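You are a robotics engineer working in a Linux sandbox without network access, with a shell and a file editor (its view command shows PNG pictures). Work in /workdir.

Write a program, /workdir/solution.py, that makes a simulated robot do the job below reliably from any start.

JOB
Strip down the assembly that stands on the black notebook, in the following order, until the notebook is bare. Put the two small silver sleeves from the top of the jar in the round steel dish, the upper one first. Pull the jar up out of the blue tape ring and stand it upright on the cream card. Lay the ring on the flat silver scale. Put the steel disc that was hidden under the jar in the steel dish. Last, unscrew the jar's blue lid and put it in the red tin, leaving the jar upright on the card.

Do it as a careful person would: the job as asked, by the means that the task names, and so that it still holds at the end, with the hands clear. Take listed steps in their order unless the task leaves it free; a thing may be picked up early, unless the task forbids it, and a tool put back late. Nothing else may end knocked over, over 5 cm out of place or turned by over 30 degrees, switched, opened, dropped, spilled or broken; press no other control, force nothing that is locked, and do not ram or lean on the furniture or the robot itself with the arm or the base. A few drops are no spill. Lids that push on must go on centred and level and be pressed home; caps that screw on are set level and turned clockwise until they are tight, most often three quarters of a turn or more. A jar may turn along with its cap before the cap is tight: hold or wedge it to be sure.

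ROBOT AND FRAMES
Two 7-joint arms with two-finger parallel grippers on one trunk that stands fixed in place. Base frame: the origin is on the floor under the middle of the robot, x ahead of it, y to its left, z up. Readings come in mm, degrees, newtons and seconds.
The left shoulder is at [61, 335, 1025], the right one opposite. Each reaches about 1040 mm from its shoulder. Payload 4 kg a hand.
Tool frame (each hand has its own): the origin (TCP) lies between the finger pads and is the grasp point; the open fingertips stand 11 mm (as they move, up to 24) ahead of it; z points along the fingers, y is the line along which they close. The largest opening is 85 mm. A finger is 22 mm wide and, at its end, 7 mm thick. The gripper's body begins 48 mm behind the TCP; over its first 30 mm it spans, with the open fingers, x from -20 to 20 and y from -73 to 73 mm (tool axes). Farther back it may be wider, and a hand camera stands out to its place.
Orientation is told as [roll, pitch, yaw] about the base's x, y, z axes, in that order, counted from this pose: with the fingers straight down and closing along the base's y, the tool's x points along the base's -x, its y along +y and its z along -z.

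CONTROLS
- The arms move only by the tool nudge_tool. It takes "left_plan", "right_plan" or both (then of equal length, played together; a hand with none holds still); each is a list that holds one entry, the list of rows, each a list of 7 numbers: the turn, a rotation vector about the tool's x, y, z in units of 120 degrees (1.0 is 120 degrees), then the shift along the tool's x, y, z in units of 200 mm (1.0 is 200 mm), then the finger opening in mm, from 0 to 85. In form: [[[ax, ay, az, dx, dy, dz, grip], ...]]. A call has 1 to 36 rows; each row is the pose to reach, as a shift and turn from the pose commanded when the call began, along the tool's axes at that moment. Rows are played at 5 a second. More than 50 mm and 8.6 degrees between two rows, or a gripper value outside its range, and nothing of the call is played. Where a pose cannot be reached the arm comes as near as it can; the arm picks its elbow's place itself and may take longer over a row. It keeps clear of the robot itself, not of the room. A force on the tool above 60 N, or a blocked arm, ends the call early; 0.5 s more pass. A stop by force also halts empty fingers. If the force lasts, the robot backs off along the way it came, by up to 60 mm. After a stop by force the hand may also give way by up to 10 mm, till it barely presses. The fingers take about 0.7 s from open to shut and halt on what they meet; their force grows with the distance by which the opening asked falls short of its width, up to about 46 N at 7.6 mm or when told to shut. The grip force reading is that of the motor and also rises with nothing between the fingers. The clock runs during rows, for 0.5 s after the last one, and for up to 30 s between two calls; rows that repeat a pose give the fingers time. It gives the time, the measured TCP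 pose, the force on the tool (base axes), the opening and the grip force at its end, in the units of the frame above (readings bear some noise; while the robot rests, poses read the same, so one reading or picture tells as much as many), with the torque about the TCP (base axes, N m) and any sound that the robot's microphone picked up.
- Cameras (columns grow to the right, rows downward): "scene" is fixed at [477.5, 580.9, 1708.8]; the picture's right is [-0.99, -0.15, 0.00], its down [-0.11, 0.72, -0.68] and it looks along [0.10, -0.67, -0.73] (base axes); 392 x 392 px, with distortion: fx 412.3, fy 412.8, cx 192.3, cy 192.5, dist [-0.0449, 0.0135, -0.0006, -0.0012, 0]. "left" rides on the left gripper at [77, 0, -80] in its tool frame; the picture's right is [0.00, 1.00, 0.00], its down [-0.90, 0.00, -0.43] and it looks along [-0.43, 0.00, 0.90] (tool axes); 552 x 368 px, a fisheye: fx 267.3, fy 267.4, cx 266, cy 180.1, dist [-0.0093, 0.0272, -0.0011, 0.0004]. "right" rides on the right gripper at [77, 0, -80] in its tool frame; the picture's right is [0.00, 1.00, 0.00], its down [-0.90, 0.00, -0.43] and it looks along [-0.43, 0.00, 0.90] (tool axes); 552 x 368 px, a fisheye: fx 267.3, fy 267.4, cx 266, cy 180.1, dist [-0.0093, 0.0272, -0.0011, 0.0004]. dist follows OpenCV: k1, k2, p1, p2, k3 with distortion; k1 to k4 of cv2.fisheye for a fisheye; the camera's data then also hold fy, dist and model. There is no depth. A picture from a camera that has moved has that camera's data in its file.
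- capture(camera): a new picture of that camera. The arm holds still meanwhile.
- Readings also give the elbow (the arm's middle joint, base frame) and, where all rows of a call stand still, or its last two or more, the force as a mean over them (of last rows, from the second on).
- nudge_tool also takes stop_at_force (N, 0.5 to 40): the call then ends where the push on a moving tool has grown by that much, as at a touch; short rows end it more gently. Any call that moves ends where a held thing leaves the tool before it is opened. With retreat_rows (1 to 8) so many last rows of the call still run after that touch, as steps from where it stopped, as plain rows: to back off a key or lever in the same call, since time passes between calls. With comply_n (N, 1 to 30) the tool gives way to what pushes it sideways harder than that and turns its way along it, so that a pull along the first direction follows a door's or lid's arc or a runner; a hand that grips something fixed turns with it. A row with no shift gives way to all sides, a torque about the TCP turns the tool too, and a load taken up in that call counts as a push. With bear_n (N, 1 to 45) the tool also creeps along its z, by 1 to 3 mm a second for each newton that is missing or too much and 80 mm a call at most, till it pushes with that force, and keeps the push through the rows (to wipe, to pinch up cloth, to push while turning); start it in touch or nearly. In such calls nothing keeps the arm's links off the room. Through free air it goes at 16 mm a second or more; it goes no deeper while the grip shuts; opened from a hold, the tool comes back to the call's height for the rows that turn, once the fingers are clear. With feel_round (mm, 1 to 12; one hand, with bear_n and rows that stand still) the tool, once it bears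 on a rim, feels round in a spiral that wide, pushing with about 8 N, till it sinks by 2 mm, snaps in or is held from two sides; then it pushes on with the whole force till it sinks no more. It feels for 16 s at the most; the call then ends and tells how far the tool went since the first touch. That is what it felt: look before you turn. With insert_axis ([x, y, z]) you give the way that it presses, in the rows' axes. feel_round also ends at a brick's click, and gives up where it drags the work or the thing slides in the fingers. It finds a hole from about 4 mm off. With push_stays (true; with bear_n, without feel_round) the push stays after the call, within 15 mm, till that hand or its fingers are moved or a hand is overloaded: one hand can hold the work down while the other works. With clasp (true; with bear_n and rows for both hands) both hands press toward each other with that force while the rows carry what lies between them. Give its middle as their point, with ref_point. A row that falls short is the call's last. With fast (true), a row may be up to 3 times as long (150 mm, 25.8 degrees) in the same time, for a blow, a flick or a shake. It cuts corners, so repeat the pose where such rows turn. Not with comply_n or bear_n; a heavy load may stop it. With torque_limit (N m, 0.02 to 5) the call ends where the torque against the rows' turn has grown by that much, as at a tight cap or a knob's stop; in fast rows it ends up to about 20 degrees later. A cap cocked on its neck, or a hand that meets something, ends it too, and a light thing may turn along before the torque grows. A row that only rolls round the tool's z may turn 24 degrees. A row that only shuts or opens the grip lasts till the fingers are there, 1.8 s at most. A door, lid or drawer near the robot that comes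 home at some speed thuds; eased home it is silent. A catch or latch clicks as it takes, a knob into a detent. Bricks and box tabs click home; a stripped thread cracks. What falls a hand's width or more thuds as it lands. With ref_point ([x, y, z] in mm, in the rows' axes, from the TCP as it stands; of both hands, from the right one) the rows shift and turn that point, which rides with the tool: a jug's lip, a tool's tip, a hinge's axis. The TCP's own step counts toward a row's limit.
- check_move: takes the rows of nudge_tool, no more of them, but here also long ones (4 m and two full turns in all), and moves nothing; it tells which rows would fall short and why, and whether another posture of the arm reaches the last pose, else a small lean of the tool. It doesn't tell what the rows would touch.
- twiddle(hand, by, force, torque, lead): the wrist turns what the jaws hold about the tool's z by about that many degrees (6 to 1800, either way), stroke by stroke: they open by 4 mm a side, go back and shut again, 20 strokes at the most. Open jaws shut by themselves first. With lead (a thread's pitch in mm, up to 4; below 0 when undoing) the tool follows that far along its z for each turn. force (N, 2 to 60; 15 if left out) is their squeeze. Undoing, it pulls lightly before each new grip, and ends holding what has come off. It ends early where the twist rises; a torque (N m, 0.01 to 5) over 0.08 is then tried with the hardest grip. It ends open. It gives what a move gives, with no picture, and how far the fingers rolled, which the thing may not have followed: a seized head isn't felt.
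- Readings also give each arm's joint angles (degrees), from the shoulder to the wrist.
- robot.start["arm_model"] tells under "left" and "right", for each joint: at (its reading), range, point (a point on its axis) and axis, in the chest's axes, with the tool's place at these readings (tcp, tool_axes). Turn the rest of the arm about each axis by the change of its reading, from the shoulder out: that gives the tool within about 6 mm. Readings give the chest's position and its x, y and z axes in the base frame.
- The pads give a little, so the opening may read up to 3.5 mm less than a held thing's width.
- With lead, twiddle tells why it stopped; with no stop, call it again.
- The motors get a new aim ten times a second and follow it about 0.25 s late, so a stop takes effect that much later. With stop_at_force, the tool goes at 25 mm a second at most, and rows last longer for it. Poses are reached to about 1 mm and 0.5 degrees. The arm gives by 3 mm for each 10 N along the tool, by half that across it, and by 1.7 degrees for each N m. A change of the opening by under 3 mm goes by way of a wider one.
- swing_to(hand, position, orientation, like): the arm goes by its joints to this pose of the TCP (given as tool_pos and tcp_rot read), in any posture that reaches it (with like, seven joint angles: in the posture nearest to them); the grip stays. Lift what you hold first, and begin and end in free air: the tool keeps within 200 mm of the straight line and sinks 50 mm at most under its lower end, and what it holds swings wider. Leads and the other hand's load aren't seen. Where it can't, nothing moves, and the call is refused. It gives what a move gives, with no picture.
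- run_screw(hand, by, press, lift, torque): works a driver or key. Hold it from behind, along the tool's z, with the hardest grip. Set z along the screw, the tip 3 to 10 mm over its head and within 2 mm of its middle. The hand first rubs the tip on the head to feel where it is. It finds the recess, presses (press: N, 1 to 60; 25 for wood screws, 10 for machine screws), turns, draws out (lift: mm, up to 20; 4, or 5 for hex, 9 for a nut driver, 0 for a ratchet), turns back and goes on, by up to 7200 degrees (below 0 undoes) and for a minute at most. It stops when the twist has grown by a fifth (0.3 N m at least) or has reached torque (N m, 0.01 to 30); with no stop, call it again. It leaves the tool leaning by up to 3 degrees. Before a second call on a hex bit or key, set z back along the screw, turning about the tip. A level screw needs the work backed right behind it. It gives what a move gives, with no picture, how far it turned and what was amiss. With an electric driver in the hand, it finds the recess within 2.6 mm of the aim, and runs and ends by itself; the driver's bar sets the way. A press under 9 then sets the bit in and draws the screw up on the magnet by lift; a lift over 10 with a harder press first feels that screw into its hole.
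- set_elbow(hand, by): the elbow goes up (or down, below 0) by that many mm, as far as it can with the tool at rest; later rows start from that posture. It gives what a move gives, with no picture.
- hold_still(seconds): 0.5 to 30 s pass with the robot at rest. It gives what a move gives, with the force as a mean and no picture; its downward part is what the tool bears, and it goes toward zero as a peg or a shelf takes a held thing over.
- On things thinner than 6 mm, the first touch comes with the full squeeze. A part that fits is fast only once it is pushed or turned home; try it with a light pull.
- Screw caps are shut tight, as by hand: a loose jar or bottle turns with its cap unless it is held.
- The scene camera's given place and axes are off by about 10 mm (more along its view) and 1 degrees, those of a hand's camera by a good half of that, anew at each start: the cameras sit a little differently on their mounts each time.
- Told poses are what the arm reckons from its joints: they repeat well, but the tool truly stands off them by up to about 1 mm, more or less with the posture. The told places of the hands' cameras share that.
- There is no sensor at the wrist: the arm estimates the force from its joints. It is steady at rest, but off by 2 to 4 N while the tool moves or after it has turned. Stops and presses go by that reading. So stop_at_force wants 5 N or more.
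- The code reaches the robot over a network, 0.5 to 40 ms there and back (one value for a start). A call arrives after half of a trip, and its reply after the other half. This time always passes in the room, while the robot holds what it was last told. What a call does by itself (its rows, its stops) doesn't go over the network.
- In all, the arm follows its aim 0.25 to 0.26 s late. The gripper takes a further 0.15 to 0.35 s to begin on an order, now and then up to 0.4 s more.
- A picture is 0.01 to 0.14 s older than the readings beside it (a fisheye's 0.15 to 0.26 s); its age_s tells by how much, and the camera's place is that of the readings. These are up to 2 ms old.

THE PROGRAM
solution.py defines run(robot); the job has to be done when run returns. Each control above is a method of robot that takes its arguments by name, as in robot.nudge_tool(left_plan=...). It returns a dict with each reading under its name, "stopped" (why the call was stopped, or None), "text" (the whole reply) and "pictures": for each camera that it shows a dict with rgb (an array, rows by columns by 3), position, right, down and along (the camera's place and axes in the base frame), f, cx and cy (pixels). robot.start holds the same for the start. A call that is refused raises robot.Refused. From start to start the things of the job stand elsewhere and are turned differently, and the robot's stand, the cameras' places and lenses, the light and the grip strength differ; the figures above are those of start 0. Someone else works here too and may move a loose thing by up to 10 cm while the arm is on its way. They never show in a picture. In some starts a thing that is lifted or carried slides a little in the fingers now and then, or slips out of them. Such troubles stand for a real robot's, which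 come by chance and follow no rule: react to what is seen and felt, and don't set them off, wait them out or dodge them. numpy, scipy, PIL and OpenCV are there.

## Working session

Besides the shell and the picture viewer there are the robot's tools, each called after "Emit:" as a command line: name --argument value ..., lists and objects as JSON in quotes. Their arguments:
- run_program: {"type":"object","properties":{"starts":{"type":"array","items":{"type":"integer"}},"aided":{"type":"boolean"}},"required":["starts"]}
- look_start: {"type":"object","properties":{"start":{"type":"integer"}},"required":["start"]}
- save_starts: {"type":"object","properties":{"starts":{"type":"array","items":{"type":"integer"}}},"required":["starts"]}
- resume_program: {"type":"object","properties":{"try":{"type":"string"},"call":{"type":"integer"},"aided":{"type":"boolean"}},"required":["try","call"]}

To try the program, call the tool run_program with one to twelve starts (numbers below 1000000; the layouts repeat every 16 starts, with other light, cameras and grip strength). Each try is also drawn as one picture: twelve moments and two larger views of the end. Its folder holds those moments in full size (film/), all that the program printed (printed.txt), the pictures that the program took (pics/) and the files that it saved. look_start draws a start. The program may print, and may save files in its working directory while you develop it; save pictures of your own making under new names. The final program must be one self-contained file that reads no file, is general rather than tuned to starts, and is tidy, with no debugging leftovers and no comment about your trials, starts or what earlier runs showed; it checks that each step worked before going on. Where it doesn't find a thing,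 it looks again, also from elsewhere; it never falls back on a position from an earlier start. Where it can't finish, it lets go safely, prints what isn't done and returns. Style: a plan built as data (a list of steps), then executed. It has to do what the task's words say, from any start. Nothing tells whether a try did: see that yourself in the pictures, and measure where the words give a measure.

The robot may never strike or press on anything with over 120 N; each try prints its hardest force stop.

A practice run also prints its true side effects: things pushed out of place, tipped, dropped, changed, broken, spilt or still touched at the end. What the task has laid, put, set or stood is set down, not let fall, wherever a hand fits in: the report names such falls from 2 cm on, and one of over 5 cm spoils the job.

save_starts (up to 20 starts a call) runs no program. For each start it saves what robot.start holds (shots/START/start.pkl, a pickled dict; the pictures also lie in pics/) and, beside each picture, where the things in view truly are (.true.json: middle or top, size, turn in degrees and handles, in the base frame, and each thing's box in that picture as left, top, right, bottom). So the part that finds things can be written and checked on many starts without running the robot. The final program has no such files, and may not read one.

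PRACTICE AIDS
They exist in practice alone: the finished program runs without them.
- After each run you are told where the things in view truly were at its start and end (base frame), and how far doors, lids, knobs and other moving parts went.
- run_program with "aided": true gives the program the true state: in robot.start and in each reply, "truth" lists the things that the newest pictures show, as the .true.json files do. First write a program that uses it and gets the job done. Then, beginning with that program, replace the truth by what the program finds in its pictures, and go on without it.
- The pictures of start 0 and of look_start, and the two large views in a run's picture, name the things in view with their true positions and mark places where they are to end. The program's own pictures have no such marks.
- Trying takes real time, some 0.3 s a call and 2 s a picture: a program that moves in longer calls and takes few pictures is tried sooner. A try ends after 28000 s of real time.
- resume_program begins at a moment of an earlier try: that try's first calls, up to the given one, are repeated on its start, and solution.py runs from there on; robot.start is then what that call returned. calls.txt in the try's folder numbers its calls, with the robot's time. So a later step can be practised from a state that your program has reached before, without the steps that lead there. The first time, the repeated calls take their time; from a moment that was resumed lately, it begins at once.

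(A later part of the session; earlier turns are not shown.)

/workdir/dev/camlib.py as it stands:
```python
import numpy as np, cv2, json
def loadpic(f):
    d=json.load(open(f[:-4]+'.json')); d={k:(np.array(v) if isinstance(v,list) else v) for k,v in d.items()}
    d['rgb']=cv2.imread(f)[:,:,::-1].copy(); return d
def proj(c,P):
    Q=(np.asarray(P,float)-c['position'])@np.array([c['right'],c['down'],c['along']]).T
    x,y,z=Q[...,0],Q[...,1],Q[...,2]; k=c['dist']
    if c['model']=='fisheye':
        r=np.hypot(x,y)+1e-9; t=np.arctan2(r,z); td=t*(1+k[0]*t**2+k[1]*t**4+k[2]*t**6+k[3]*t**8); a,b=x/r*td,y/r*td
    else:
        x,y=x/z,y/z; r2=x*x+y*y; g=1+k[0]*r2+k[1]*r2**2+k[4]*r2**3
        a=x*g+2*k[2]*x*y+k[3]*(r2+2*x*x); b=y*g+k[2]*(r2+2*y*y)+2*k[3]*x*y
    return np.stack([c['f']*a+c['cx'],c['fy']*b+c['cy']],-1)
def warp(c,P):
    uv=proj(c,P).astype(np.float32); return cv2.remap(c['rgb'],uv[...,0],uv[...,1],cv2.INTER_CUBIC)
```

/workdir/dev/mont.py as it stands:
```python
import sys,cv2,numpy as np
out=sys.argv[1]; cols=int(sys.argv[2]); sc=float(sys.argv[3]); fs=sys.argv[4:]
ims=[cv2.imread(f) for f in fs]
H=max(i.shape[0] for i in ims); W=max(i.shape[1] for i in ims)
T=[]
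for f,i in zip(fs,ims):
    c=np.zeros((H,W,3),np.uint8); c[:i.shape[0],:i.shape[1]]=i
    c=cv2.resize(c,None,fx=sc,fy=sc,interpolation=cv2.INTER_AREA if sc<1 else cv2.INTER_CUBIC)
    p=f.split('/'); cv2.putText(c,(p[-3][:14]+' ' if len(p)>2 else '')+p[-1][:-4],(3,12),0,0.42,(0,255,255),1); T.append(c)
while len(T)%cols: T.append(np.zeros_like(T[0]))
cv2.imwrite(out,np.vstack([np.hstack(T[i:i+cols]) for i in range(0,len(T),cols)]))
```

```bash
cd /workdir && python summ.py; cat summ.py; python - <<'E'
import json,glob
for f in sorted(glob.glob('shots/5/pics/*.true.json')):
    print(f)
    for t in json.load(open(f)) if isinstance(json.load(open(f)),list) else json.load(open(f)).get('things'): print('  ',t)
E
ls runs/009_start21/pics runs/009_start21/film
```

```text
--- 0 [343.2, 154.3, 1170.0] [345.3, -148.9, 1170.2] [-0.1, -0.1, 1024.8] [ 477.5  580.9 1708.8] [ 0.1043 -0.6717 -0.7335] 412.3 267.3
    aluminium spacer (670.0, -6.0, 1026.0) [22.0, 22.0, 20.0] -90.0 [1016.0, 1036.0]
    aluminium spacer (670.0, -6.0, 1046.0) [22.0, 22.0, 20.0] -90.0 [1036.0, 1056.0]
    jar lid (670.0, -6.0, 1009.0) [54.0, 54.0, 15.0] -90.0 [1001.0, 1016.0]
    masking tape (670.0, -6.0, 925.0) [112.0, 112.0, 25.0] -90.0 [913.0, 938.0]
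    notebook (670.0, -6.0, 906.0) [155.0, 210.0, 13.0] -90.0 [900.0, 913.0]
    parts scale pan (688.0, -366.0, 918.0) [146.0, 140.0] -90.0 None
    parts scale tare button (584.0, -421.0, 919.0) None None None
    reject tin (668.0, -197.0, 918.0) [90.0, 88.0, 35.0] 101.0 [900.0, 935.0]
    route card (526.0, -213.0, 900.0) [105.0, 74.0, 0.0] 92.0 [900.0, 900.0]
    sample jar (670.0, -6.0, 969.0) [64.0, 64.0, 88.0] -90.0 [925.0, 1013.0]
    steel disc (670.0, -6.0, 919.0) [44.0, 44.0, 12.0] -90.0 [913.0, 925.0]
    steel dish (661.0, 210.0, 918.0) [90.0, 88.0, 35.0] 131.0 [900.0, 935.0]
--- 1 [398.7, 229.1, 1170.3] [367.1, -80.8, 1169.7] [0.2, -0.0, 1024.8] [1298.9 -178.2 1593.7] [-0.741   0.2447 -0.6254] 360.0 267.3
    aluminium spacer (627.0, 100.0, 1026.0) [22.0, 22.0, 20.0] -90.0 [1016.0, 1036.0]
    aluminium spacer (627.0, 100.0, 1046.0) [22.0, 22.0, 20.0] -90.0 [1036.0, 1056.0]
    jar lid (627.0, 100.0, 1009.0) [54.0, 54.0, 15.0] -90.0 [1001.0, 1016.0]
    masking tape (627.0, 100.0, 925.0) [112.0, 112.0, 25.0] -90.0 [913.0, 938.0]
    notebook (627.0, 100.0, 906.0) [155.0, 210.0, 13.0] -90.0 [900.0, 913.0]
    parts scale (627.0, -260.0, 909.0) [170.0, 220.0, 18.0] -90.0 [900.0, 918.0]
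    parts scale pan (645.0, -260.0, 918.0) [146.0, 140.0] -90.0 None
    parts scale tare button (541.0, -315.0, 919.0) None None None
    reject tin (808.0, -138.0, 918.0) [90.0, 88.0, 35.0] 7.0 [900.0, 935.0]
    route card (612.0, -61.0, 900.0) [105.0, 74.0, 0.0] -180.0 [900.0, 900.0]
    sample jar (627.0, 100.0, 969.0) [64.0, 64.0, 88.0] -90.0 [925.0, 1013.0]
    steel disc (627.0, 100.0, 919.0) [44.0, 44.0, 12.0] -90.0 [913.0, 925.0]
    steel dish (765.0, 391.0, 918.0) [90.0, 88.0, 35.0] -66.0 [900.0, 935.0]
--- 2 [320.2, 197.4, 1200.0] [366.7, -83.6, 1211.3] [-0.1, -0.2, 1024.8] [ 557.3 -602.9 1640.3] [ 0.0633  0.7086 -0.7027] 404.9 267.3
    aluminium spacer (663.0, 150.0, 1026.0) [22.0, 22.0, 20.0] -90.0 [1016.0, 1036.0]
    aluminium spacer (663.0, 150.0, 1046.0) [22.0, 22.0, 20.0] -90.0 [1036.0, 1056.0]
    jar lid (663.0, 150.0, 1009.0) [54.0, 54.0, 15.0] -90.0 [1001.0, 1016.0]
    masking tape (663.0, 150.0, 925.0) [112.0, 112.0, 25.0] -90.0 [913.0, 938.0]
    parts scale (663.0, -210.0, 909.0) [170.0, 220.0, 18.0] -90.0 [900.0, 918.0]
    parts scale pan (681.0, -210.0, 918.0) [146.0, 140.0] -90.0 None
    parts scale tare button (577.0, -265.0, 919.0) None None None
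    reject tin (839.0, -123.0, 918.0) [90.0, 88.0, 35.0] 81.0 [900.0, 935.0]
    route card (603.0, 8.0, 900.0) [105.0, 74.0, 0.0] -177.0 [900.0, 900.0]
    sample jar (663.0, 150.0, 969.0) [64.0, 64.0, 88.0] -90.0 [925.0, 1013.0]
    steel disc (663.0, 150.0, 919.0) [44.0, 44.0, 12.0] -90.0 [913.0, 925.0]
    steel dish (679.0, 536.0, 918.0) [90.0, 88.0, 35.0] -26.0 [900.0, 935.0]
--- 3 [348.4, 141.8, 1203.4] [353.0, -130.7, 1169.7] [-0.1, -0.1, 1024.8] [ 742.   612.2 1709.5] [-0.1872 -0.6135 -0.7672] 369.5 267.3
    aluminium spacer (670.0, 11.0, 1026.0) [22.0, 22.0, 20.0] -90.0 [1016.0, 1036.0]
    aluminium spacer (670.0, 11.0, 1046.0) [22.0, 22.0, 20.0] -90.0 [1036.0, 1056.0]
    jar lid (670.0, 11.0, 1009.0) [54.0, 54.0, 15.0] -90.0 [1001.0, 1016.0]
    masking tape (670.0, 11.0, 925.0) [112.0, 112.0, 25.0] -90.0 [913.0, 938.0]
    notebook (670.0, 11.0, 906.0) [155.0, 210.0, 13.0] -90.0 [900.0, 913.0]
    parts scale pan (688.0, -349.0, 918.0) [146.0, 140.0] -90.0 None
    parts scale tare button (584.0, -404.0, 919.0) None None None
    reject tin (788.0, -153.0, 918.0) [90.0, 88.0, 35.0] 121.0 [900.0, 935.0]
    route card (643.0, -136.0, 900.0) [105.0, 74.0, 0.0] -11.0 [900.0, 900.0]
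    sample jar (670.0, 11.0, 969.0) [64.0, 64.0, 88.0] -90.0 [925.0, 1013.0]
    steel disc (670.0, 11.0, 919.0) [44.0, 44.0, 12.0] -90.0 [913.0, 925.0]
    steel dish (779.0, 303.0, 918.0) [90.0, 88.0, 35.0] -29.0 [900.0, 935.0]
--- 4 [409.9, 208.4, 1170.0] [357.0, -117.1, 1215.7] [-0.1, 0.1, 1024.7] [1243.6  286.8 1565.9] [-0.7776 -0.2634 -0.5709] 374.4 267.3
    aluminium spacer (569.0, 100.0, 1026.0) [22.0, 22.0, 20.0] -90.0 [1016.0, 1036.0]
    aluminium spacer (569.0, 100.0, 1046.0) [22.0, 22.0, 20.0] -90.0 [1036.0, 1056.0]
    jar lid (569.0, 100.0, 1009.0) [54.0, 54.0, 15.0] -90.0 [1001.0, 1016.0]
    masking tape (569.0, 100.0, 925.0) [112.0, 112.0, 25.0] -90.0 [913.0, 938.0]
    notebook (569.0, 100.0, 906.0) [155.0, 210.0, 13.0] -90.0 [900.0, 913.0]
    parts scale (569.0, -260.0, 909.0) [170.0, 220.0, 18.0] -90.0 [900.0, 918.0]
    parts scale pan (587.0, -260.0, 918.0) [146.0, 140.0] -90.0 None
    parts scale tare button (483.0, -315.0, 919.0) None None None
    reject tin (726.0, -90.0, 918.0) [90.0, 88.0, 35.0] -97.0 [900.0, 935.0]
    route card (525.0, -60.0, 900.0) [105.0, 74.0, 0.0] -16.0 [900.0, 900.0]
    sample jar (569.0, 100.0, 969.0) [64.0, 64.0, 88.0] -90.0 [925.0, 1013.0]
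    steel disc (569.0, 100.0, 919.0) [44.0, 44.0, 12.0] -90.0 [913.0, 925.0]
    steel dish (637.0, 402.0, 918.0) [90.0, 88.0, 35.0] 4.0 [900.0, 935.0]
--- 5 [378.7, 260.8, 1170.2] [371.3, -62.9, 1170.0] [-0.0, 0.1, 1024.6] [ 554.5 -589.7 1638.2] [-0.0445  0.7039 -0.7089] 393.5 267.3
    aluminium spacer (670.0, 175.0, 1026.0) [22.0, 22.0, 20.0] -90.0 [1016.0, 1036.0]
    aluminium spacer (670.0, 175.0, 1046.0) [22.0, 22.0, 20.0] -90.0 [1036.0, 1056.0]
    jar lid (670.0, 175.0, 1009.0) [54.0, 54.0, 15.0] -90.0 [1001.0, 1016.0]
    masking tape (670.0, 175.0, 925.0) [112.0, 112.0, 25.0] -90.0 [913.0, 938.0]
    notebook (670.0, 175.0, 906.0) [155.0, 210.0, 13.0] -90.0 [900.0, 913.0]
    parts scale (670.0, -185.0, 909.0) [170.0, 220.0, 18.0] -90.0 [900.0, 918.0]
    parts scale pan (688.0, -185.0, 918.0) [146.0, 140.0] -90.0 None
    parts scale tare button (584.0, -240.0, 919.0) None None None
    reject tin (723.0, -5.0, 918.0) [90.0, 88.0, 35.0] 5.0 [900.0, 935.0]
    route card (542.0, 4.0, 900.0) [105.0, 74.0, 0.0] 108.0 [900.0, 900.0]
    sample jar (670.0, 175.0, 969.0) [64.0, 64.0, 88.0] -90.0 [925.0, 1013.0]
    steel disc (670.0, 175.0, 919.0) [44.0, 44.0, 12.0] -90.0 [913.0, 925.0]
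    steel dish (813.0, 540.0, 918.0) [90.0, 88.0, 35.0] 148.0 [900.0, 935.0]
--- 6 [362.8, 99.8, 1169.6] [353.4, -129.4, 1170.1] [0.0, 0.0, 1024.9] [ 713.6  730.6 1604.4] [-0.1438 -0.7447 -0.6518] 397.7 267.3
    aluminium spacer (670.0, -2.0, 1026.0) [22.0, 22.0, 20.0] -90.0 [1016.0, 1036.0]
    aluminium spacer (670.0, -2.0, 1046.0) [22.0, 22.0, 20.0] -90.0 [1036.0, 1056.0]
    jar lid (670.0, -2.0, 1009.0) [54.0, 54.0, 15.0] -90.0 [1001.0, 1016.0]
    masking tape (670.0, -2.0, 925.0) [112.0, 112.0, 25.0] -90.0 [913.0, 938.0]
    notebook (670.0, -2.0, 906.0) [155.0, 210.0, 13.0] -90.0 [900.0, 913.0]
    parts scale pan (688.0, -362.0, 918.0) [146.0, 140.0] -90.0 None
    parts scale tare button (584.0, -417.0, 919.0) None None None
    reject tin (793.0, -150.0, 918.0) [90.0, 88.0, 35.0] -72.0 [900.0, 935.0]
    route card (624.0, -187.0, 900.0) [105.0, 74.0, 0.0] 167.0 [900.0, 900.0]
    sample jar (670.0, -2.0, 969.0) [64.0, 64.0, 88.0] -90.0 [925.0, 1013.0]
    steel disc (670.0, -2.0, 919.0) [44.0, 44.0, 12.0] -90.0 [913.0, 925.0]
    steel dish (612.0, 338.0, 918.0) [90.0, 88.0, 35.0] -79.0 [900.0, 935.0]
--- 7 [382.2, 255.8, 1170.1] [364.2, -94.8, 1169.8] [0.1, 0.0, 1024.6] [ 642.4  620.3 1777.5] [-0.0683 -0.5463 -0.8348] 371.5 267.3
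    aluminium spacer (651.0, 150.0, 1026.0) [22.0, 22.0, 20.0] -90.0 [1016.0, 1036.0]
    aluminium spacer (651.0, 150.0, 1046.0) [22.0, 22.0, 20.0] -90.0 [1036.0, 1056.0]
    jar lid (651.0, 150.0, 1009.0) [54.0, 54.0, 15.0] -90.0 [1001.0, 1016.0]
    masking tape (651.0, 150.0, 925.0) [112.0, 112.0, 25.0] -90.0 [913.0, 938.0]
    notebook (651.0, 150.0, 906.0) [155.0, 210.0, 13.0] -90.0 [900.0, 913.0]
    parts scale (651.0, -210.0, 909.0) [170.0, 220.0, 18.0] -90.0 [900.0, 918.0]
    parts scale pan (669.0, -210.0, 918.0) [146.0, 140.0] -90.0 None
    parts scale tare button (565.0, -265.0, 919.0) None None None
    reject tin (823.0, 49.0, 918.0) [90.0, 88.0, 35.0] -90.0 [900.0, 935.0]
    route card (612.0, -7.0, 900.0) [105.0, 74.0, 0.0] -58.0 [900.0, 900.0]
    sample jar (651.0, 150.0, 969.0) [64.0, 64.0, 88.0] -90.0 [925.0, 1013.0]
    steel disc (651.0, 150.0, 919.0) [44.0, 44.0, 12.0] -90.0 [913.0, 925.0]
    steel dish (696.0, 390.0, 918.0) [90.0, 88.0, 35.0] -137.0 [900.0, 935.0]
--- 8 [309.8, 213.8, 1216.0] [351.6, -135.2, 1169.8] [-0.1, -0.2, 1024.8] [ 459.8 -443.6 1825.6] [ 0.0903  0.4792 -0.873 ] 421.3 267.3
    aluminium spacer (604.0, 100.0, 1026.0) [22.0, 22.0, 20.0] -90.0 [1016.0, 1036.0]
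    aluminium spacer (604.0, 100.0, 1046.0) [22.0, 22.0, 20.0] -90.0 [1036.0, 1056.0]
    jar lid (604.0, 100.0, 1009.0) [54.0, 54.0, 15.0] -90.0 [1001.0, 1016.0]
    masking tape (604.0, 100.0, 925.0) [112.0, 112.0, 25.0] -90.0 [913.0, 938.0]
    notebook (604.0, 100.0, 906.0) [155.0, 210.0, 13.0] -90.0 [900.0, 913.0]
    parts scale (604.0, -260.0, 909.0) [170.0, 220.0, 18.0] -90.0 [900.0, 918.0]
    parts scale pan (622.0, -260.0, 918.0) [146.0, 140.0] -90.0 None
    parts scale tare button (518.0, -315.0, 919.0) None None None
    reject tin (731.0, -48.0, 918.0) [90.0, 88.0, 35.0] -164.0 [900.0, 935.0]
    route card (564.0, -68.0, 900.0) [105.0, 74.0, 0.0] 34.0 [900.0, 900.0]
    sample jar (604.0, 100.0, 969.0) [64.0, 64.0, 88.0] -90.0 [925.0, 1013.0]
    steel disc (604.0, 100.0, 919.0) [44.0, 44.0, 12.0] -90.0 [913.0, 925.0]
    steel dish (781.0, 427.0, 918.0) [90.0, 88.0, 35.0] 28.0 [900.0, 935.0]
--- 9 [333.5, 174.8, 1214.0] [338.8, -163.9, 1206.2] [-0.2, -0.1, 1024.8] [ 574.7  478.4 1808. ] [-0.0705 -0.5301 -0.845 ] 426.1 267.3
    aluminium spacer (709.0, 50.0, 1026.0) [22.0, 22.0, 20.0] -90.0 [1016.0, 1036.0]
    aluminium spacer (709.0, 50.0, 1046.0) [22.0, 22.0, 20.0] -90.0 [1036.0, 1056.0]
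    jar lid (709.0, 50.0, 1009.0) [54.0, 54.0, 15.0] -90.0 [1001.0, 1016.0]
    masking tape (709.0, 50.0, 925.0) [112.0, 112.0, 25.0] -90.0 [913.0, 938.0]
    parts scale pan (727.0, -310.0, 918.0) [146.0, 140.0] -90.0 None
    reject tin (726.0, -136.0, 918.0) [90.0, 88.0, 35.0] 54.0 [900.0, 935.0]
    route card (546.0, -167.0, 900.0) [105.0, 74.0, 0.0] -88.0 [900.0, 900.0]
    sample jar (709.0, 50.0, 969.0) [64.0, 64.0, 88.0] -90.0 [925.0, 1013.0]
    steel disc (709.0, 50.0, 919.0) [44.0, 44.0, 12.0] -90.0 [913.0, 925.0]
    steel dish (588.0, 226.0, 918.0) [90.0, 88.0, 35.0] 43.0 [900.0, 935.0]
--- 10 [375.5, 265.4, 1170.1] [364.7, -90.7, 1170.1] [-0.0, 0.1, 1024.7] [ 486.  -585.2 1697.9] [ 0.0966  0.6354 -0.7661] 410.8 267.3
    aluminium spacer (608.0, 100.0, 1026.0) [22.0, 22.0, 20.0] -90.0 [1016.0, 1036.0]
    aluminium spacer (608.0, 100.0, 1046.0) [22.0, 22.0, 20.0] -90.0 [1036.0, 1056.0]
    jar lid (608.0, 100.0, 1009.0) [54.0, 54.0, 15.0] -90.0 [1001.0, 1016.0]
    masking tape (608.0, 100.0, 925.0) [112.0, 112.0, 25.0] -90.0 [913.0, 938.0]
    notebook (608.0, 100.0, 906.0) [155.0, 210.0, 13.0] -90.0 [900.0, 913.0]
    parts scale (608.0, -260.0, 909.0) [170.0, 220.0, 18.0] -90.0 [900.0, 918.0]
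    parts scale pan (626.0, -260.0, 918.0) [146.0, 140.0] -90.0 None
    parts scale tare button (522.0, -315.0, 919.0) None None None
    reject tin (801.0, -63.0, 918.0) [90.0, 88.0, 35.0] 16.0 [900.0, 935.0]
    route card (578.0, -71.0, 900.0) [105.0, 74.0, 0.0] 46.0 [900.0, 900.0]
    sample jar (608.0, 100.0, 969.0) [64.0, 64.0, 88.0] -90.0 [925.0, 1013.0]
    steel disc (608.0, 100.0, 919.0) [44.0, 44.0, 12.0] -90.0 [913.0, 925.0]
    steel dish (625.0, 460.0, 918.0) [90.0, 88.0, 35.0] 51.0 [900.0, 935.0]
--- 11 [374.9, 266.2, 1169.9] [355.5, -122.6, 1169.9] [0.0, -0.0, 1024.7] [ 844.8 -438.1 1763.3] [-0.2708  0.4789 -0.8351] 382.6 267.3
    aluminium spacer (672.0, 150.0, 1026.0) [22.0, 22.0, 20.0] -90.0 [1016.0, 1036.0]
    aluminium spacer (672.0, 150.0, 1046.0) [22.0, 22.0, 20.0] -90.0 [1036.0, 1056.0]
    jar lid (672.0, 150.0, 1009.0) [54.0, 54.0, 15.0] -90.0 [1001.0, 1016.0]
    masking tape (672.0, 150.0, 925.0) [112.0, 112.0, 25.0] -90.0 [913.0, 938.0]
    notebook (672.0, 150.0, 906.0) [155.0, 210.0, 13.0] -90.0 [900.0, 913.0]
    parts scale (672.0, -210.0, 909.0) [170.0, 220.0, 18.0] -90.0 [900.0, 918.0]
    parts scale pan (690.0, -210.0, 918.0) [146.0, 140.0] -90.0 None
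    parts scale tare button (586.0, -265.0, 919.0) None None None
    reject tin (842.0, 42.0, 918.0) [90.0, 88.0, 35.0] 12.0 [900.0, 935.0]
    route card (608.0, -16.0, 900.0) [105.0, 74.0, 0.0] -165.0 [900.0, 900.0]
    sample jar (672.0, 150.0, 969.0) [64.0, 64.0, 88.0] -90.0 [925.0, 1013.0]
    steel disc (672.0, 150.0, 919.0) [44.0, 44.0, 12.0] -90.0 [913.0, 925.0]
    steel dish (851.0, 203.0, 918.0) [90.0, 88.0, 35.0] -113.0 [900.0, 935.0]
--- 12 [393.0, 239.0, 1169.9] [352.7, -131.6, 1169.7] [-0.1, -0.0, 1024.8] [ 762.3 -530.9 1738.3] [-0.2608  0.5078 -0.821 ] 381.5 267.3
    aluminium spacer (611.0, 100.0, 1026.0) [22.0, 22.0, 20.0] -90.0 [1016.0, 1036.0]
    aluminium spacer (611.0, 100.0, 1046.0) [22.0, 22.0, 20.0] -90.0 [1036.0, 1056.0]
    jar lid (611.0, 100.0, 1009.0) [54.0, 54.0, 15.0] -90.0 [1001.0, 1016.0]
    masking tape (611.0, 100.0, 925.0) [112.0, 112.0, 25.0] -90.0 [913.0, 938.0]
    notebook (611.0, 100.0, 906.0) [155.0, 210.0, 13.0] -90.0 [900.0, 913.0]
    parts scale (611.0, -260.0, 909.0) [170.0, 220.0, 18.0] -90.0 [900.0, 918.0]
    parts scale pan (629.0, -260.0, 918.0) [146.0, 140.0] -90.0 None
    parts scale tare button (525.0, -315.0, 919.0) None None None
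    reject tin (799.0, -222.0, 918.0) [90.0, 88.0, 35.0] 79.0 [900.0, 935.0]
    route card (764.0, -55.0, 900.0) [105.0, 74.0, 0.0] 172.0 [900.0, 900.0]
    sample jar (611.0, 100.0, 969.0) [64.0, 64.0, 88.0] -90.0 [925.0, 1013.0]
    steel disc (611.0, 100.0, 919.0) [44.0, 44.0, 12.0] -90.0 [913.0, 925.0]
    steel dish (614.0, 406.0, 918.0) [90.0, 88.0, 35.0] -73.0 [900.0, 935.0]
--- 13 [343.3, 154.4, 1210.2] [357.4, -116.6, 1170.4] [0.1, -0.2, 1024.9] [ 490.4  429.3 1811.6] [ 0.1018 -0.5349 -0.8387] 438.2 267.3
    aluminium spacer (657.0, 50.0, 1026.0) [22.0, 22.0, 20.0] -90.0 [1016.0, 1036.0]
    aluminium spacer (657.0, 50.0, 1046.0) [22.0, 22.0, 20.0] -90.0 [1036.0, 1056.0]
    jar lid (657.0, 50.0, 1009.0) [54.0, 54.0, 15.0] -90.0 [1001.0, 1016.0]
    masking tape (657.0, 50.0, 925.0) [112.0, 112.0, 25.0] -90.0 [913.0, 938.0]
    notebook (657.0, 50.0, 906.0) [155.0, 210.0, 13.0] -90.0 [900.0, 913.0]
    parts scale (657.0, -310.0, 909.0) [170.0, 220.0, 18.0] -90.0 [900.0, 918.0]
    parts scale pan (675.0, -310.0, 918.0) [146.0, 140.0] -90.0 None
    parts scale tare button (571.0, -365.0, 919.0) None None None
    reject tin (685.0, -154.0, 918.0) [90.0, 88.0, 35.0] -1.0 [900.0, 935.0]
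    route card (492.0, -90.0, 900.0) [105.0, 74.0, 0.0] 2.0 [900.0, 900.0]
    sample jar (657.0, 50.0, 969.0) [64.0, 64.0, 88.0] -90.0 [925.0, 1013.0]
    steel disc (657.0, 50.0, 919.0) [44.0, 44.0, 12.0] -90.0 [913.0, 925.0]
    steel dish (712.0, 191.0, 918.0) [90.0, 88.0, 35.0] -92.0 [900.0, 935.0]
--- 14 [401.8, 223.6, 1170.0] [357.4, -117.4, 1169.7] [0.1, 0.1, 1024.9] [ 544.9 -570.4 1799.2] [ 0.0271  0.5648 -0.8248] 428.1 267.3
    aluminium spacer (609.0, 100.0, 1026.0) [22.0, 22.0, 20.0] -90.0 [1016.0, 1036.0]
    aluminium spacer (609.0, 100.0, 1046.0) [22.0, 22.0, 20.0] -90.0 [1036.0, 1056.0]
    jar lid (609.0, 100.0, 1009.0) [54.0, 54.0, 15.0] -90.0 [1001.0, 1016.0]
    masking tape (609.0, 100.0, 925.0) [112.0, 112.0, 25.0] -90.0 [913.0, 938.0]
    notebook (609.0, 100.0, 906.0) [155.0, 210.0, 13.0] -90.0 [900.0, 913.0]
    parts scale (609.0, -260.0, 909.0) [170.0, 220.0, 18.0] -90.0 [900.0, 918.0]
    parts scale pan (627.0, -260.0, 918.0) [146.0, 140.0] -90.0 None
    parts scale tare button (523.0, -315.0, 919.0) None None None
    reject tin (801.0, -267.0, 918.0) [90.0, 88.0, 35.0] 116.0 [900.0, 935.0]
    route card (538.0, -70.0, 900.0) [105.0, 74.0, 0.0] -101.0 [900.0, 900.0]
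    sample jar (609.0, 100.0, 969.0) [64.0, 64.0, 88.0] -90.0 [925.0, 1013.0]
    steel disc (609.0, 100.0, 919.0) [44.0, 44.0, 12.0] -90.0 [913.0, 925.0]
    steel dish (567.0, 351.0, 918.0) [90.0, 88.0, 35.0] 40.0 [900.0, 935.0]
--- 15 [387.6, 247.9, 1170.0] [351.1, -135.9, 1169.7] [-0.2, 0.0, 1024.9] [ 739.3 -635.5 1609.8] [-0.2272  0.675  -0.7019] 377.6 267.3
    aluminium spacer (606.0, 100.0, 1026.0) [22.0, 22.0, 20.0] -90.0 [1016.0, 1036.0]
    aluminium spacer (606.0, 100.0, 1046.0) [22.0, 22.0, 20.0] -90.0 [1036.0, 1056.0]
    jar lid (606.0, 100.0, 1009.0) [54.0, 54.0, 15.0] -90.0 [1001.0, 1016.0]
    masking tape (606.0, 100.0, 925.0) [112.0, 112.0, 25.0] -90.0 [913.0, 938.0]
    notebook (606.0, 100.0, 906.0) [155.0, 210.0, 13.0] -90.0 [900.0, 913.0]
    parts scale (606.0, -260.0, 909.0) [170.0, 220.0, 18.0] -90.0 [900.0, 918.0]
    parts scale pan (624.0, -260.0, 918.0) [146.0, 140.0] -90.0 None
    parts scale tare button (520.0, -315.0, 919.0) None None None
    reject tin (802.0, 33.0, 918.0) [90.0, 88.0, 35.0] -130.0 [900.0, 935.0]
    route card (584.0, -66.0, 900.0) [105.0, 74.0, 0.0] 81.0 [900.0, 900.0]
    sample jar (606.0, 100.0, 969.0) [64.0, 64.0, 88.0] -90.0 [925.0, 1013.0]
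    steel disc (606.0, 100.0, 919.0) [44.0, 44.0, 12.0] -90.0 [913.0, 925.0]
    steel dish (622.0, 272.0, 918.0) [90.0, 88.0, 35.0] 137.0 [900.0, 935.0]
import json,glob,pickle
for s in range(16):
    T={}
    for c in ['scene','left','right']:
        for t in json.load(open(f'shots/{s}/pics/000_{c}.true.json'))['things']:
            T.setdefault((t['name'],tuple(t.get('centre',t.get('top')))),t)
    d=pickle.load(open(f'shots/{s}/start.pkl','rb'))
    print('---',s,d['left_tool_pos'],d['right_tool_pos'],d['chest position'],d['pictures']['scene']['position'],d['pictures']['scene']['along'],d['pictures']['scene']['f'],d['pictures']['left']['f'])
    for k,t in sorted(T.items()):
        print('   ',k[0],k[1],t.get('size'),t.get('yaw'),t.get('foot_top_z'))
shots/5/pics/000_left.true.json
   {'name': 'aluminium spacer', 'centre': [670.0, 175.0, 1046.0], 'size': [22.0, 22.0, 20.0], 'yaw': -90.0, 'tilt': 0, 'foot_top_z': [1036.0, 1056.0], 'box': [196, 335, 215, 354]}
   {'name': 'steel dish', 'centre': [813.0, 540.0, 918.0], 'size': [90.0, 88.0, 35.0], 'yaw': 148.0, 'tilt': 0, 'foot_top_z': [900.0, 935.0], 'box': [364, 306, 391, 337]}
   {'name': 'aluminium spacer', 'centre': [670.0, 175.0, 1026.0], 'size': [22.0, 22.0, 20.0], 'yaw': -90.0, 'tilt': 0, 'foot_top_z': [1016.0, 1036.0], 'box': [199, 324, 216, 339]}
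   {'name': 'sample jar', 'centre': [670.0, 175.0, 969.0], 'size': [64.0, 64.0, 88.0], 'yaw': -90.0, 'tilt': 0, 'foot_top_z': [925.0, 1013.0], 'box': [190, 276, 235, 322]}
   {'name': 'route card', 'centre': [542.0, 4.0, 900.0], 'size': [105.0, 74.0, 0.0], 'yaw': 108.0, 'tilt': 0, 'foot_top_z': [900.0, 900.0], 'box': [87, 192, 150, 243]}
   {'name': 'masking tape', 'centre': [670.0, 175.0, 925.0], 'size': [112.0, 112.0, 25.0], 'yaw': -90.0, 'tilt': 0, 'foot_top_z': [913.0, 938.0], 'box': [182, 258, 247, 311]}
   {'name': 'parts scale pan', 'top': [688.0, -185.0, 918.0], 'size': [146.0, 140.0], 'yaw': -90.0}
   {'name': 'steel disc', 'centre': [670.0, 175.0, 919.0], 'size': [44.0, 44.0, 12.0], 'yaw': -90.0, 'tilt': 0, 'foot_top_z': [913.0, 925.0], 'box': [204, 277, 229, 293]}
   {'name': 'reject tin', 'centre': [723.0, -5.0, 918.0], 'size': [90.0, 88.0, 35.0], 'yaw': 5.0, 'tilt': 0, 'foot_top_z': [900.0, 935.0]}
   {'name': 'jar lid', 'centre': [670.0, 175.0, 1009.0], 'size': [54.0, 54.0, 15.0], 'yaw': -90.0, 'tilt': 0, 'foot_top_z': [1001.0, 1016.0], 'box': [190, 310, 228, 338]}
   {'name': 'parts scale tare button', 'centre': [584.0, -240.0, 919.0], 'handles': [[584.0, -240.0, 921.0]], 'moves': 'slides', 'axis': [0.0, 0.0, -1.0], 'now': -0.0, 'shut_open': [0.0, 2.0], 'box': [27, 229, 34, 236]}
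   {'name': 'notebook', 'centre': [670.0, 175.0, 906.0], 'size': [155.0, 210.0, 13.0], 'yaw': -90.0, 'tilt': 0, 'foot_top_z': [900.0, 913.0], 'box': [167, 232, 259, 316]}
   {'name': 'parts scale', 'centre': [670.0, -185.0, 909.0], 'size': [170.0, 220.0, 18.0], 'yaw': -90.0, 'tilt': 0, 'foot_top_z': [900.0, 918.0], 'box': [21, 221, 102, 304]}
shots/5/pics/000_right.true.json
   {'name': 'aluminium spacer', 'centre': [670.0, 175.0, 1046.0], 'size': [22.0, 22.0, 20.0], 'yaw': -90.0, 'tilt': 0, 'foot_top_z': [1036.0, 1056.0]}
   {'name': 'steel dish', 'centre': [813.0, 540.0, 918.0], 'size': [90.0, 88.0, 35.0], 'yaw': 148.0, 'tilt': 0, 'foot_top_z': [900.0, 935.0], 'box': [466, 280, 503, 316]}
   {'name': 'aluminium spacer', 'centre': [670.0, 175.0, 1026.0], 'size': [22.0, 22.0, 20.0], 'yaw': -90.0, 'tilt': 0, 'foot_top_z': [1016.0, 1036.0]}
   {'name': 'sample jar', 'centre': [670.0, 175.0, 969.0], 'size': [64.0, 64.0, 88.0], 'yaw': -90.0, 'tilt': 0, 'foot_top_z': [925.0, 1013.0]}
   {'name': 'route card', 'centre': [542.0, 4.0, 900.0], 'size': [105.0, 74.0, 0.0], 'yaw': 108.0, 'tilt': 0, 'foot_top_z': [900.0, 900.0], 'box': [267, 196, 341, 250]}
   {'name': 'masking tape', 'centre': [670.0, 175.0, 925.0], 'size': [112.0, 112.0, 25.0], 'yaw': -90.0, 'tilt': 0, 'foot_top_z': [913.0, 938.0], 'box': [395, 255, 418, 287]}
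   {'name': 'parts scale pan', 'top': [688.0, -185.0, 918.0], 'size': [146.0, 140.0], 'yaw': -90.0}
   {'name': 'steel disc', 'centre': [670.0, 175.0, 919.0], 'size': [44.0, 44.0, 12.0], 'yaw': -90.0, 'tilt': 0, 'foot_top_z': [913.0, 925.0]}
   {'name': 'reject tin', 'centre': [723.0, -5.0, 918.0], 'size': [90.0, 88.0, 35.0], 'yaw': 5.0, 'tilt': 0, 'foot_top_z': [900.0, 935.0], 'box': [271, 283, 319, 324]}
   {'name': 'jar lid', 'centre': [670.0, 175.0, 1009.0], 'size': [54.0, 54.0, 15.0], 'yaw': -90.0, 'tilt': 0, 'foot_top_z': [1001.0, 1016.0]}
   {'name': 'parts scale tare button', 'centre': [584.0, -240.0, 919.0], 'handles': [[584.0, -240.0, 921.0]], 'moves': 'slides', 'axis': [0.0, 0.0, -1.0], 'now': -0.0, 'shut_open': [0.0, 2.0]}
   {'name': 'notebook', 'centre': [670.0, 175.0, 906.0], 'size': [155.0, 210.0, 13.0], 'yaw': -90.0, 'tilt': 0, 'foot_top_z': [900.0, 913.0], 'box': [338, 229, 433, 313]}
   {'name': 'parts scale', 'centre': [670.0, -185.0, 909.0], 'size': [170.0, 220.0, 18.0], 'yaw': -90.0, 'tilt': 0, 'foot_top_z': [900.0, 918.0], 'box': [154, 235, 245, 319]}
shots/5/pics/000_scene.true.json
   {'name': 'aluminium spacer', 'centre': [670.0, 175.0, 1046.0], 'size': [22.0, 22.0, 20.0], 'yaw': -90.0, 'tilt': 0, 'foot_top_z': [1036.0, 1056.0], 'box': [254, 132, 264, 144]}
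   {'name': 'steel dish', 'centre': [813.0, 540.0, 918.0], 'size': [90.0, 88.0, 35.0], 'yaw': 148.0, 'tilt': 0, 'foot_top_z': [900.0, 935.0], 'box': [278, 89, 306, 113]}
   {'name': 'aluminium spacer', 'centre': [670.0, 175.0, 1026.0], 'size': [22.0, 22.0, 20.0], 'yaw': -90.0, 'tilt': 0, 'foot_top_z': [1016.0, 1036.0], 'box': [253, 142, 262, 150]}
   {'name': 'sample jar', 'centre': [670.0, 175.0, 969.0], 'size': [64.0, 64.0, 88.0], 'yaw': -90.0, 'tilt': 0, 'foot_top_z': [925.0, 1013.0], 'box': [240, 153, 268, 181]}
   {'name': 'route card', 'centre': [542.0, 4.0, 900.0], 'size': [105.0, 74.0, 0.0], 'yaw': 108.0, 'tilt': 0, 'foot_top_z': [900.0, 900.0], 'box': [181, 209, 223, 249]}
   {'name': 'masking tape', 'centre': [670.0, 175.0, 925.0], 'size': [112.0, 112.0, 25.0], 'yaw': -90.0, 'tilt': 0, 'foot_top_z': [913.0, 938.0], 'box': [230, 157, 275, 192]}
   {'name': 'parts scale pan', 'top': [688.0, -185.0, 918.0], 'size': [146.0, 140.0], 'yaw': -90.0}
   {'name': 'steel disc', 'centre': [670.0, 175.0, 919.0], 'size': [44.0, 44.0, 12.0], 'yaw': -90.0, 'tilt': 0, 'foot_top_z': [913.0, 925.0], 'box': [244, 169, 261, 181]}
   {'name': 'reject tin', 'centre': [723.0, -5.0, 918.0], 'size': [90.0, 88.0, 35.0], 'yaw': 5.0, 'tilt': 0, 'foot_top_z': [900.0, 935.0], 'box': [260, 211, 299, 250]}
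   {'name': 'jar lid', 'centre': [670.0, 175.0, 1009.0], 'size': [54.0, 54.0, 15.0], 'yaw': -90.0, 'tilt': 0, 'foot_top_z': [1001.0, 1016.0], 'box': [245, 141, 268, 160]}
   {'name': 'parts scale tare button', 'centre': [584.0, -240.0, 919.0], 'handles': [[584.0, -240.0, 921.0]], 'moves': 'slides', 'axis': [0.0, 0.0, -1.0], 'now': -0.0, 'shut_open': [0.0, 2.0], 'box': [212, 318, 222, 327]}
   {'name': 'notebook', 'centre': [670.0, 175.0, 906.0], 'size': [155.0, 210.0, 13.0], 'yaw': -90.0, 'tilt': 0, 'foot_top_z': [900.0, 913.0], 'box': [212, 158, 295, 204]}
   {'name': 'parts scale', 'centre': [670.0, -185.0, 909.0], 'size': [170.0, 220.0, 18.0], 'yaw': -90.0, 'tilt': 0, 'foot_top_z': [900.0, 918.0], 'box': [205, 262, 320, 345]}
runs/009_start21/film:
00_0s.png
01_6s.png
02_11s.png
03_16s.png
04_23s.png
05_30s.png
06_35s.png
07_40s.png
08_45s.png
09_51s.png
10_54s.png
11_54s.png

runs/009_start21/pics:
000_left.json
000_left.png
000_right.json
000_right.png
000_scene.json
000_scene.png
003_left.json
003_left.png
006_right.json
006_right.png
008_right.json
008_right.png
011_right.json
011_right.png
013_right.json
013_right.png
015_right.json
015_right.png
019_left.json
019_left.png
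021_left.json
021_left.png
024_left.json
024_left.png
026_left.json
026_left.png
028_left.json
028_left.png
035_left.json
035_left.png
046_scene.json
046_scene.png
047_left.json
047_left.png
048_right.json
048_right.png
```

```bash
cd /workdir && tail -25 runs/009_start21/printed.txt | cut -c1-260; python dev/mont.py m1.png 2 1.5 runs/009_start21/film/09_51s.png runs/009_start21/film/10_54s.png runs/009_start21/pics/035_left.png runs/009_start21/pics/046_scene.png; python -c "
import cv2;print(cv2.imread('/workdir/m1.png').shape)"
```

```text
t27.8 left [ 544.3  208.  1120. ] h-15 t35 -> [543.8, 208.2, 1120.0] F[-1.5, 0.1, 1.3] w85.1 q[37, 1, 24, 102, -3, 41, 3] e[74, 327, 1445]  
  look calib [([670.0, 175.0, 1046.0], 0), ([670.0, 175.0, 1026.0], 0)] [('steel dish', [813.0, 540.0, 918.0], 0), ('sample jar', [670.0, 175.0, 969.0], 0), ('masking tape', [670.0, 175.0, 925.0], 0), ('steel disc', [670.0, 175.0, 919.0], 0), ('jar lid', [670.
t29.8 left [ 621.   140.3 1130. ] h35 t30 -> [621.5, 141.1, 1129.8] F[-2.8, 0.3, -0.2] w85.1 q[53, 32, 40, 61, 5, 76, -56] e[200, 155, 1381]  
  look calib [([670.0, 175.0, 1046.0], 0), ([670.0, 175.0, 1026.0], 0)] [('steel dish', [813.0, 540.0, 918.0], 0), ('sample jar', [670.0, 175.0, 969.0], 0), ('masking tape', [670.0, 175.0, 925.0], 0), ('steel disc', [670.0, 175.0, 919.0], 0), ('jar lid', [670.
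t31.7 left [ 641.   182.6 1110. ] h-15 t22 -> [641.1, 182.1, 1110.0] F[-1.5, -0.5, 1.3] w85.1 q[26, 24, 20, 69, -11, 66, 8] e[218, 259, 1408]  
  look calib [([670.0, 175.0, 1046.0], 0), ([670.0, 175.0, 1026.0], 0)] [('steel dish', [813.0, 540.0, 918.0], 0), ('sample jar', [670.0, 175.0, 969.0], 0), ('masking tape', [670.0, 175.0, 925.0], 0), ('steel disc', [670.0, 175.0, 919.0], 0), ('jar lid', [670.
t33.3 left [ 637.5  183.5 1110.3] h-15 t21 -> [637.5, 183.7, 1110.4] F[-1.2, -1.0, 1.3] w50.5 q[26, 24, 20, 68, -11, 68, 8] e[220, 258, 1407]  
  look pick sleeve [([670.0, 175.0, 1046.0], 0), ([670.0, 175.0, 1026.0], 0)] [('steel dish', [813.0, 540.0, 918.0], 0), ('sample jar', [670.0, 175.0, 969.0], 0), ('masking tape', [670.0, 175.0, 925.0], 0), ('steel disc', [670.0, 175.0, 919.0], 0), ('jar lid',
t35.0 left [ 661.7  177.2 1065.3] h-15 t21 -> [661.6, 177.6, 1065.2] F[-2.4, -1.2, 1.5] w50.5 q[25, 28, 19, 70, -12, 62, 9] e[246, 249, 1393]  
t36.5 left [ 661.7  177.2 1065.3] h-15 t21 -> [662.4, 176.9, 1065.4] F[-1.9, 0.1, 0.7] w21.7 q[25, 29, 19, 70, -12, 63, 9] e[247, 249, 1393]  
t37.4 left [ 661.7  177.2 1080.3] h-15 t21 -> [661.6, 177.7, 1080.9] F[-3.5, -0.7, -1.3] w21.7 q[25, 28, 20, 68, -12, 65, 8] e[245, 250, 1394]  
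t40.3 left [791.9 520.8 988.3] h42 t21 -> [791.5, 520.6, 988.1] F[-2.3, -1.1, 0.1] w21.7 q[-1, 56, 34, 34, -20, 75, -23] e[411, 344, 1256]  
  look place sleeve [([798.0, 525.0, 969.0], 0), ([670.0, 175.0, 1026.0], 0)] [('steel dish', [813.0, 540.0, 918.0], 0), ('sample jar', [670.0, 175.0, 969.0], 0), ('masking tape', [670.0, 175.0, 925.0], 0), ('steel disc', [670.0, 175.0, 919.0], 0), ('jar lid',
t41.0 left [806.7 534.2 971.3] h42 t21 -> [806.3, 534.0, 972.7] F[-2.4, -0.4, 0.7] w21.7 q[-4, 60, 34, 27, -21, 77, -24] e[427, 364, 1229]  
t42.7 left [806.7 534.2 942.3] h42 t21 -> [806.6, 533.7, 941.9] F[-0.3, 0.8, 1.9] w21.7 q[-3, 61, 34, 32, -21, 72, -23] e[428, 356, 1227]  
t45.4 left [806.7 534.2 927.3] h42 t21 -> [806.6, 534.5, 933.0] F[0.1, -1.4, 1.4] w21.7 q[-2, 61, 36, 35, -23, 70, -22] e[429, 350, 1226] touch 
NOTE setdown dz -0.3
t46.9 left [806.6 534.5 933. ] h42 t21 -> [806.6, 534.4, 932.9] F[0.5, -1.5, -0.1] w28.1 q[-2, 61, 36, 34, -23, 70, -22] e[430, 350, 1225]  
t48.2 left [806.7 534.2 957.3] h42 t21 -> [806.6, 533.6, 957.8] F[0.2, -1.3, -1.3] w28.1 q[-3, 61, 36, 30, -22, 75, -23] e[428, 356, 1227]  
t49.6 left [806.7 534.2 957.3] h42 t21 -> [806.4, 533.7, 956.6] F[-0.2, -1.0, 1.2] w0.0 q[-3, 60, 36, 31, -23, 74, -23] e[427, 356, 1229]  
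t51.2 left [826.1 551.9 963.8] h42 t21 -> [819.6, 549.1, 965.5] F[-46.4, -11.6, -9.0] w0.0 q[-10, 69, 35, 7, -24, 87, -26] e[446, 405, 1174] SHORT NOTE ['stops so far: 1', 'stopped in row 3 (left hand): the arm was blocked (hand on something outside); the comm
NOTE FAIL Trouble('the left hand did not get through: stopped in row 3 (left hand): the arm was blocked (hand on something outside); the commanded pose is now the measured one')
NOTE after scene [('aluminium spacer', [813.0, 539.0, 914.0], 0), ('steel dish', [813.0, 540.0, 918.0], 0), ('aluminium spacer', [670.0, 175.0, 1026.0], 0), ('sample jar', [670.0, 175.0, 969.0], 0), ('masking tape', [670.0, 175.0, 925.0], 0), ('steel disc', [6
NOTE after left [('aluminium spacer', [813.0, 539.0, 914.0], 0), ('steel dish', [813.0, 540.0, 918.0], 0), ('aluminium spacer', [670.0, 175.0, 1026.0], 0), ('sample jar', [670.0, 175.0, 969.0], 0), ('masking tape', [670.0, 175.0, 925.0], 0), ('steel disc', [67
NOTE after right [('aluminium spacer', [813.0, 539.0, 914.0], 0), ('steel dish', [813.0, 540.0, 918.0], 0), ('aluminium spacer', [670.0, 175.0, 1026.0], 0), ('sample jar', [670.0, 175.0, 969.0], 0), ('masking tape', [670.0, 175.0, 925.0], 0), ('steel disc', [6
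(1200, 1920, 3)
```

View /workdir/m1.png

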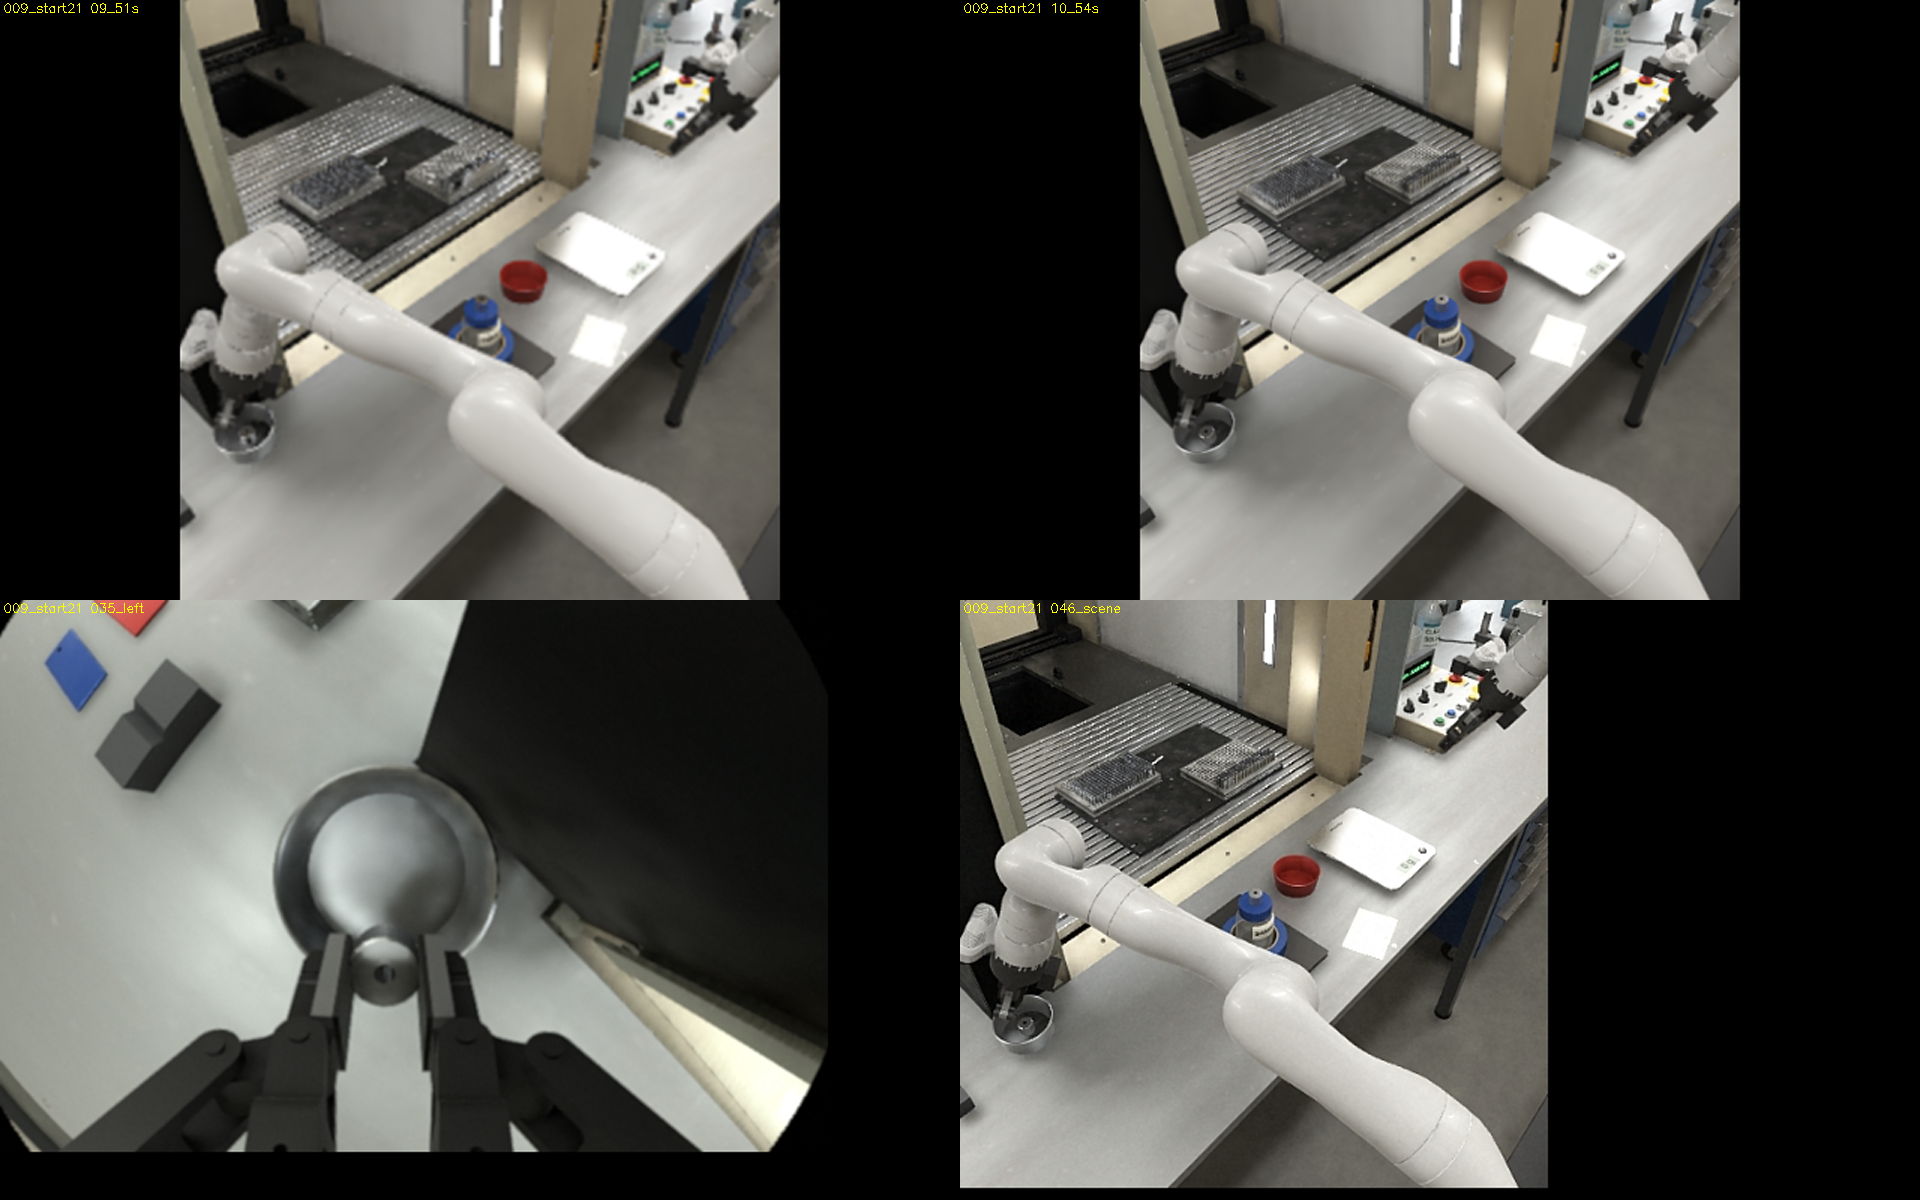

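```bash
cd /workdir && cat > dev/rect.py <<'E'
import sys,numpy as np,cv2
sys.path.insert(0,'/workdir/dev')
from camlib import *
def topview(c,x0,x1,y0,y1,z,res=1.0,grid=True):
    xs=np.arange(x1,x0,-res); ys=np.arange(y1,y0,-res)
    P=np.stack([*np.meshgrid(xs,ys,indexing='ij'),np.full((len(xs),len(ys)),float(z))],-1)
    im=warp(c,P)[:,:,::-1].copy()
    if grid:
        for x in range(int(np.ceil(x0/50))*50,x1,50):
            r=int((x1-x)/res); im[r,::4]=(0,255,255); cv2.putText(im,str(x),(0,r-1),0,0.35,(0,255,255))
        for y in range(int(np.ceil(y0/50))*50,y1,50):
            q=int((y1-y)/res); im[::4,q]=(0,255,255)
            if y%100==0: cv2.putText(im,str(y),(q+1,10),0,0.35,(0,255,255))
    return im
E
python - <<'E'
import sys; sys.path.insert(0,'/workdir/dev')
from rect import *
a=topview(loadpic('runs/009_start21/pics/035_left.png'),650,1050,300,800,900,1.0)
b=topview(loadpic('runs/009_start21/pics/003_left.png'),650,1050,300,800,900,1.0)
c=topview(loadpic('runs/009_start21/pics/006_right.png'),650,1050,-600,-100,900,1.0)
d=cv2.resize(cv2.imread('runs/009_start21/pics/003_left.png'),(600,400)); e=cv2.resize(cv2.imread('runs/009_start21/pics/006_right.png'),(600,400))
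cv2.imwrite('m1.png',np.vstack([np.hstack([a,b,c]),np.hstack([d,e,np.zeros((400,300,3),np.uint8)])]))
E
```

```text
Traceback (most recent call last):
  File "<stdin>", line 3, in <module>
  File "/workdir/dev/rect.py", line 10, in topview
    r=int((x1-x)/res); im[r,::4]=(0,255,255); cv2.putText(im,str(x),(0,r-1),0,0.35,(0,255,255))
                       ~~^^^^^^^
IndexError: index 400 is out of bounds for axis 0 with size 400
```

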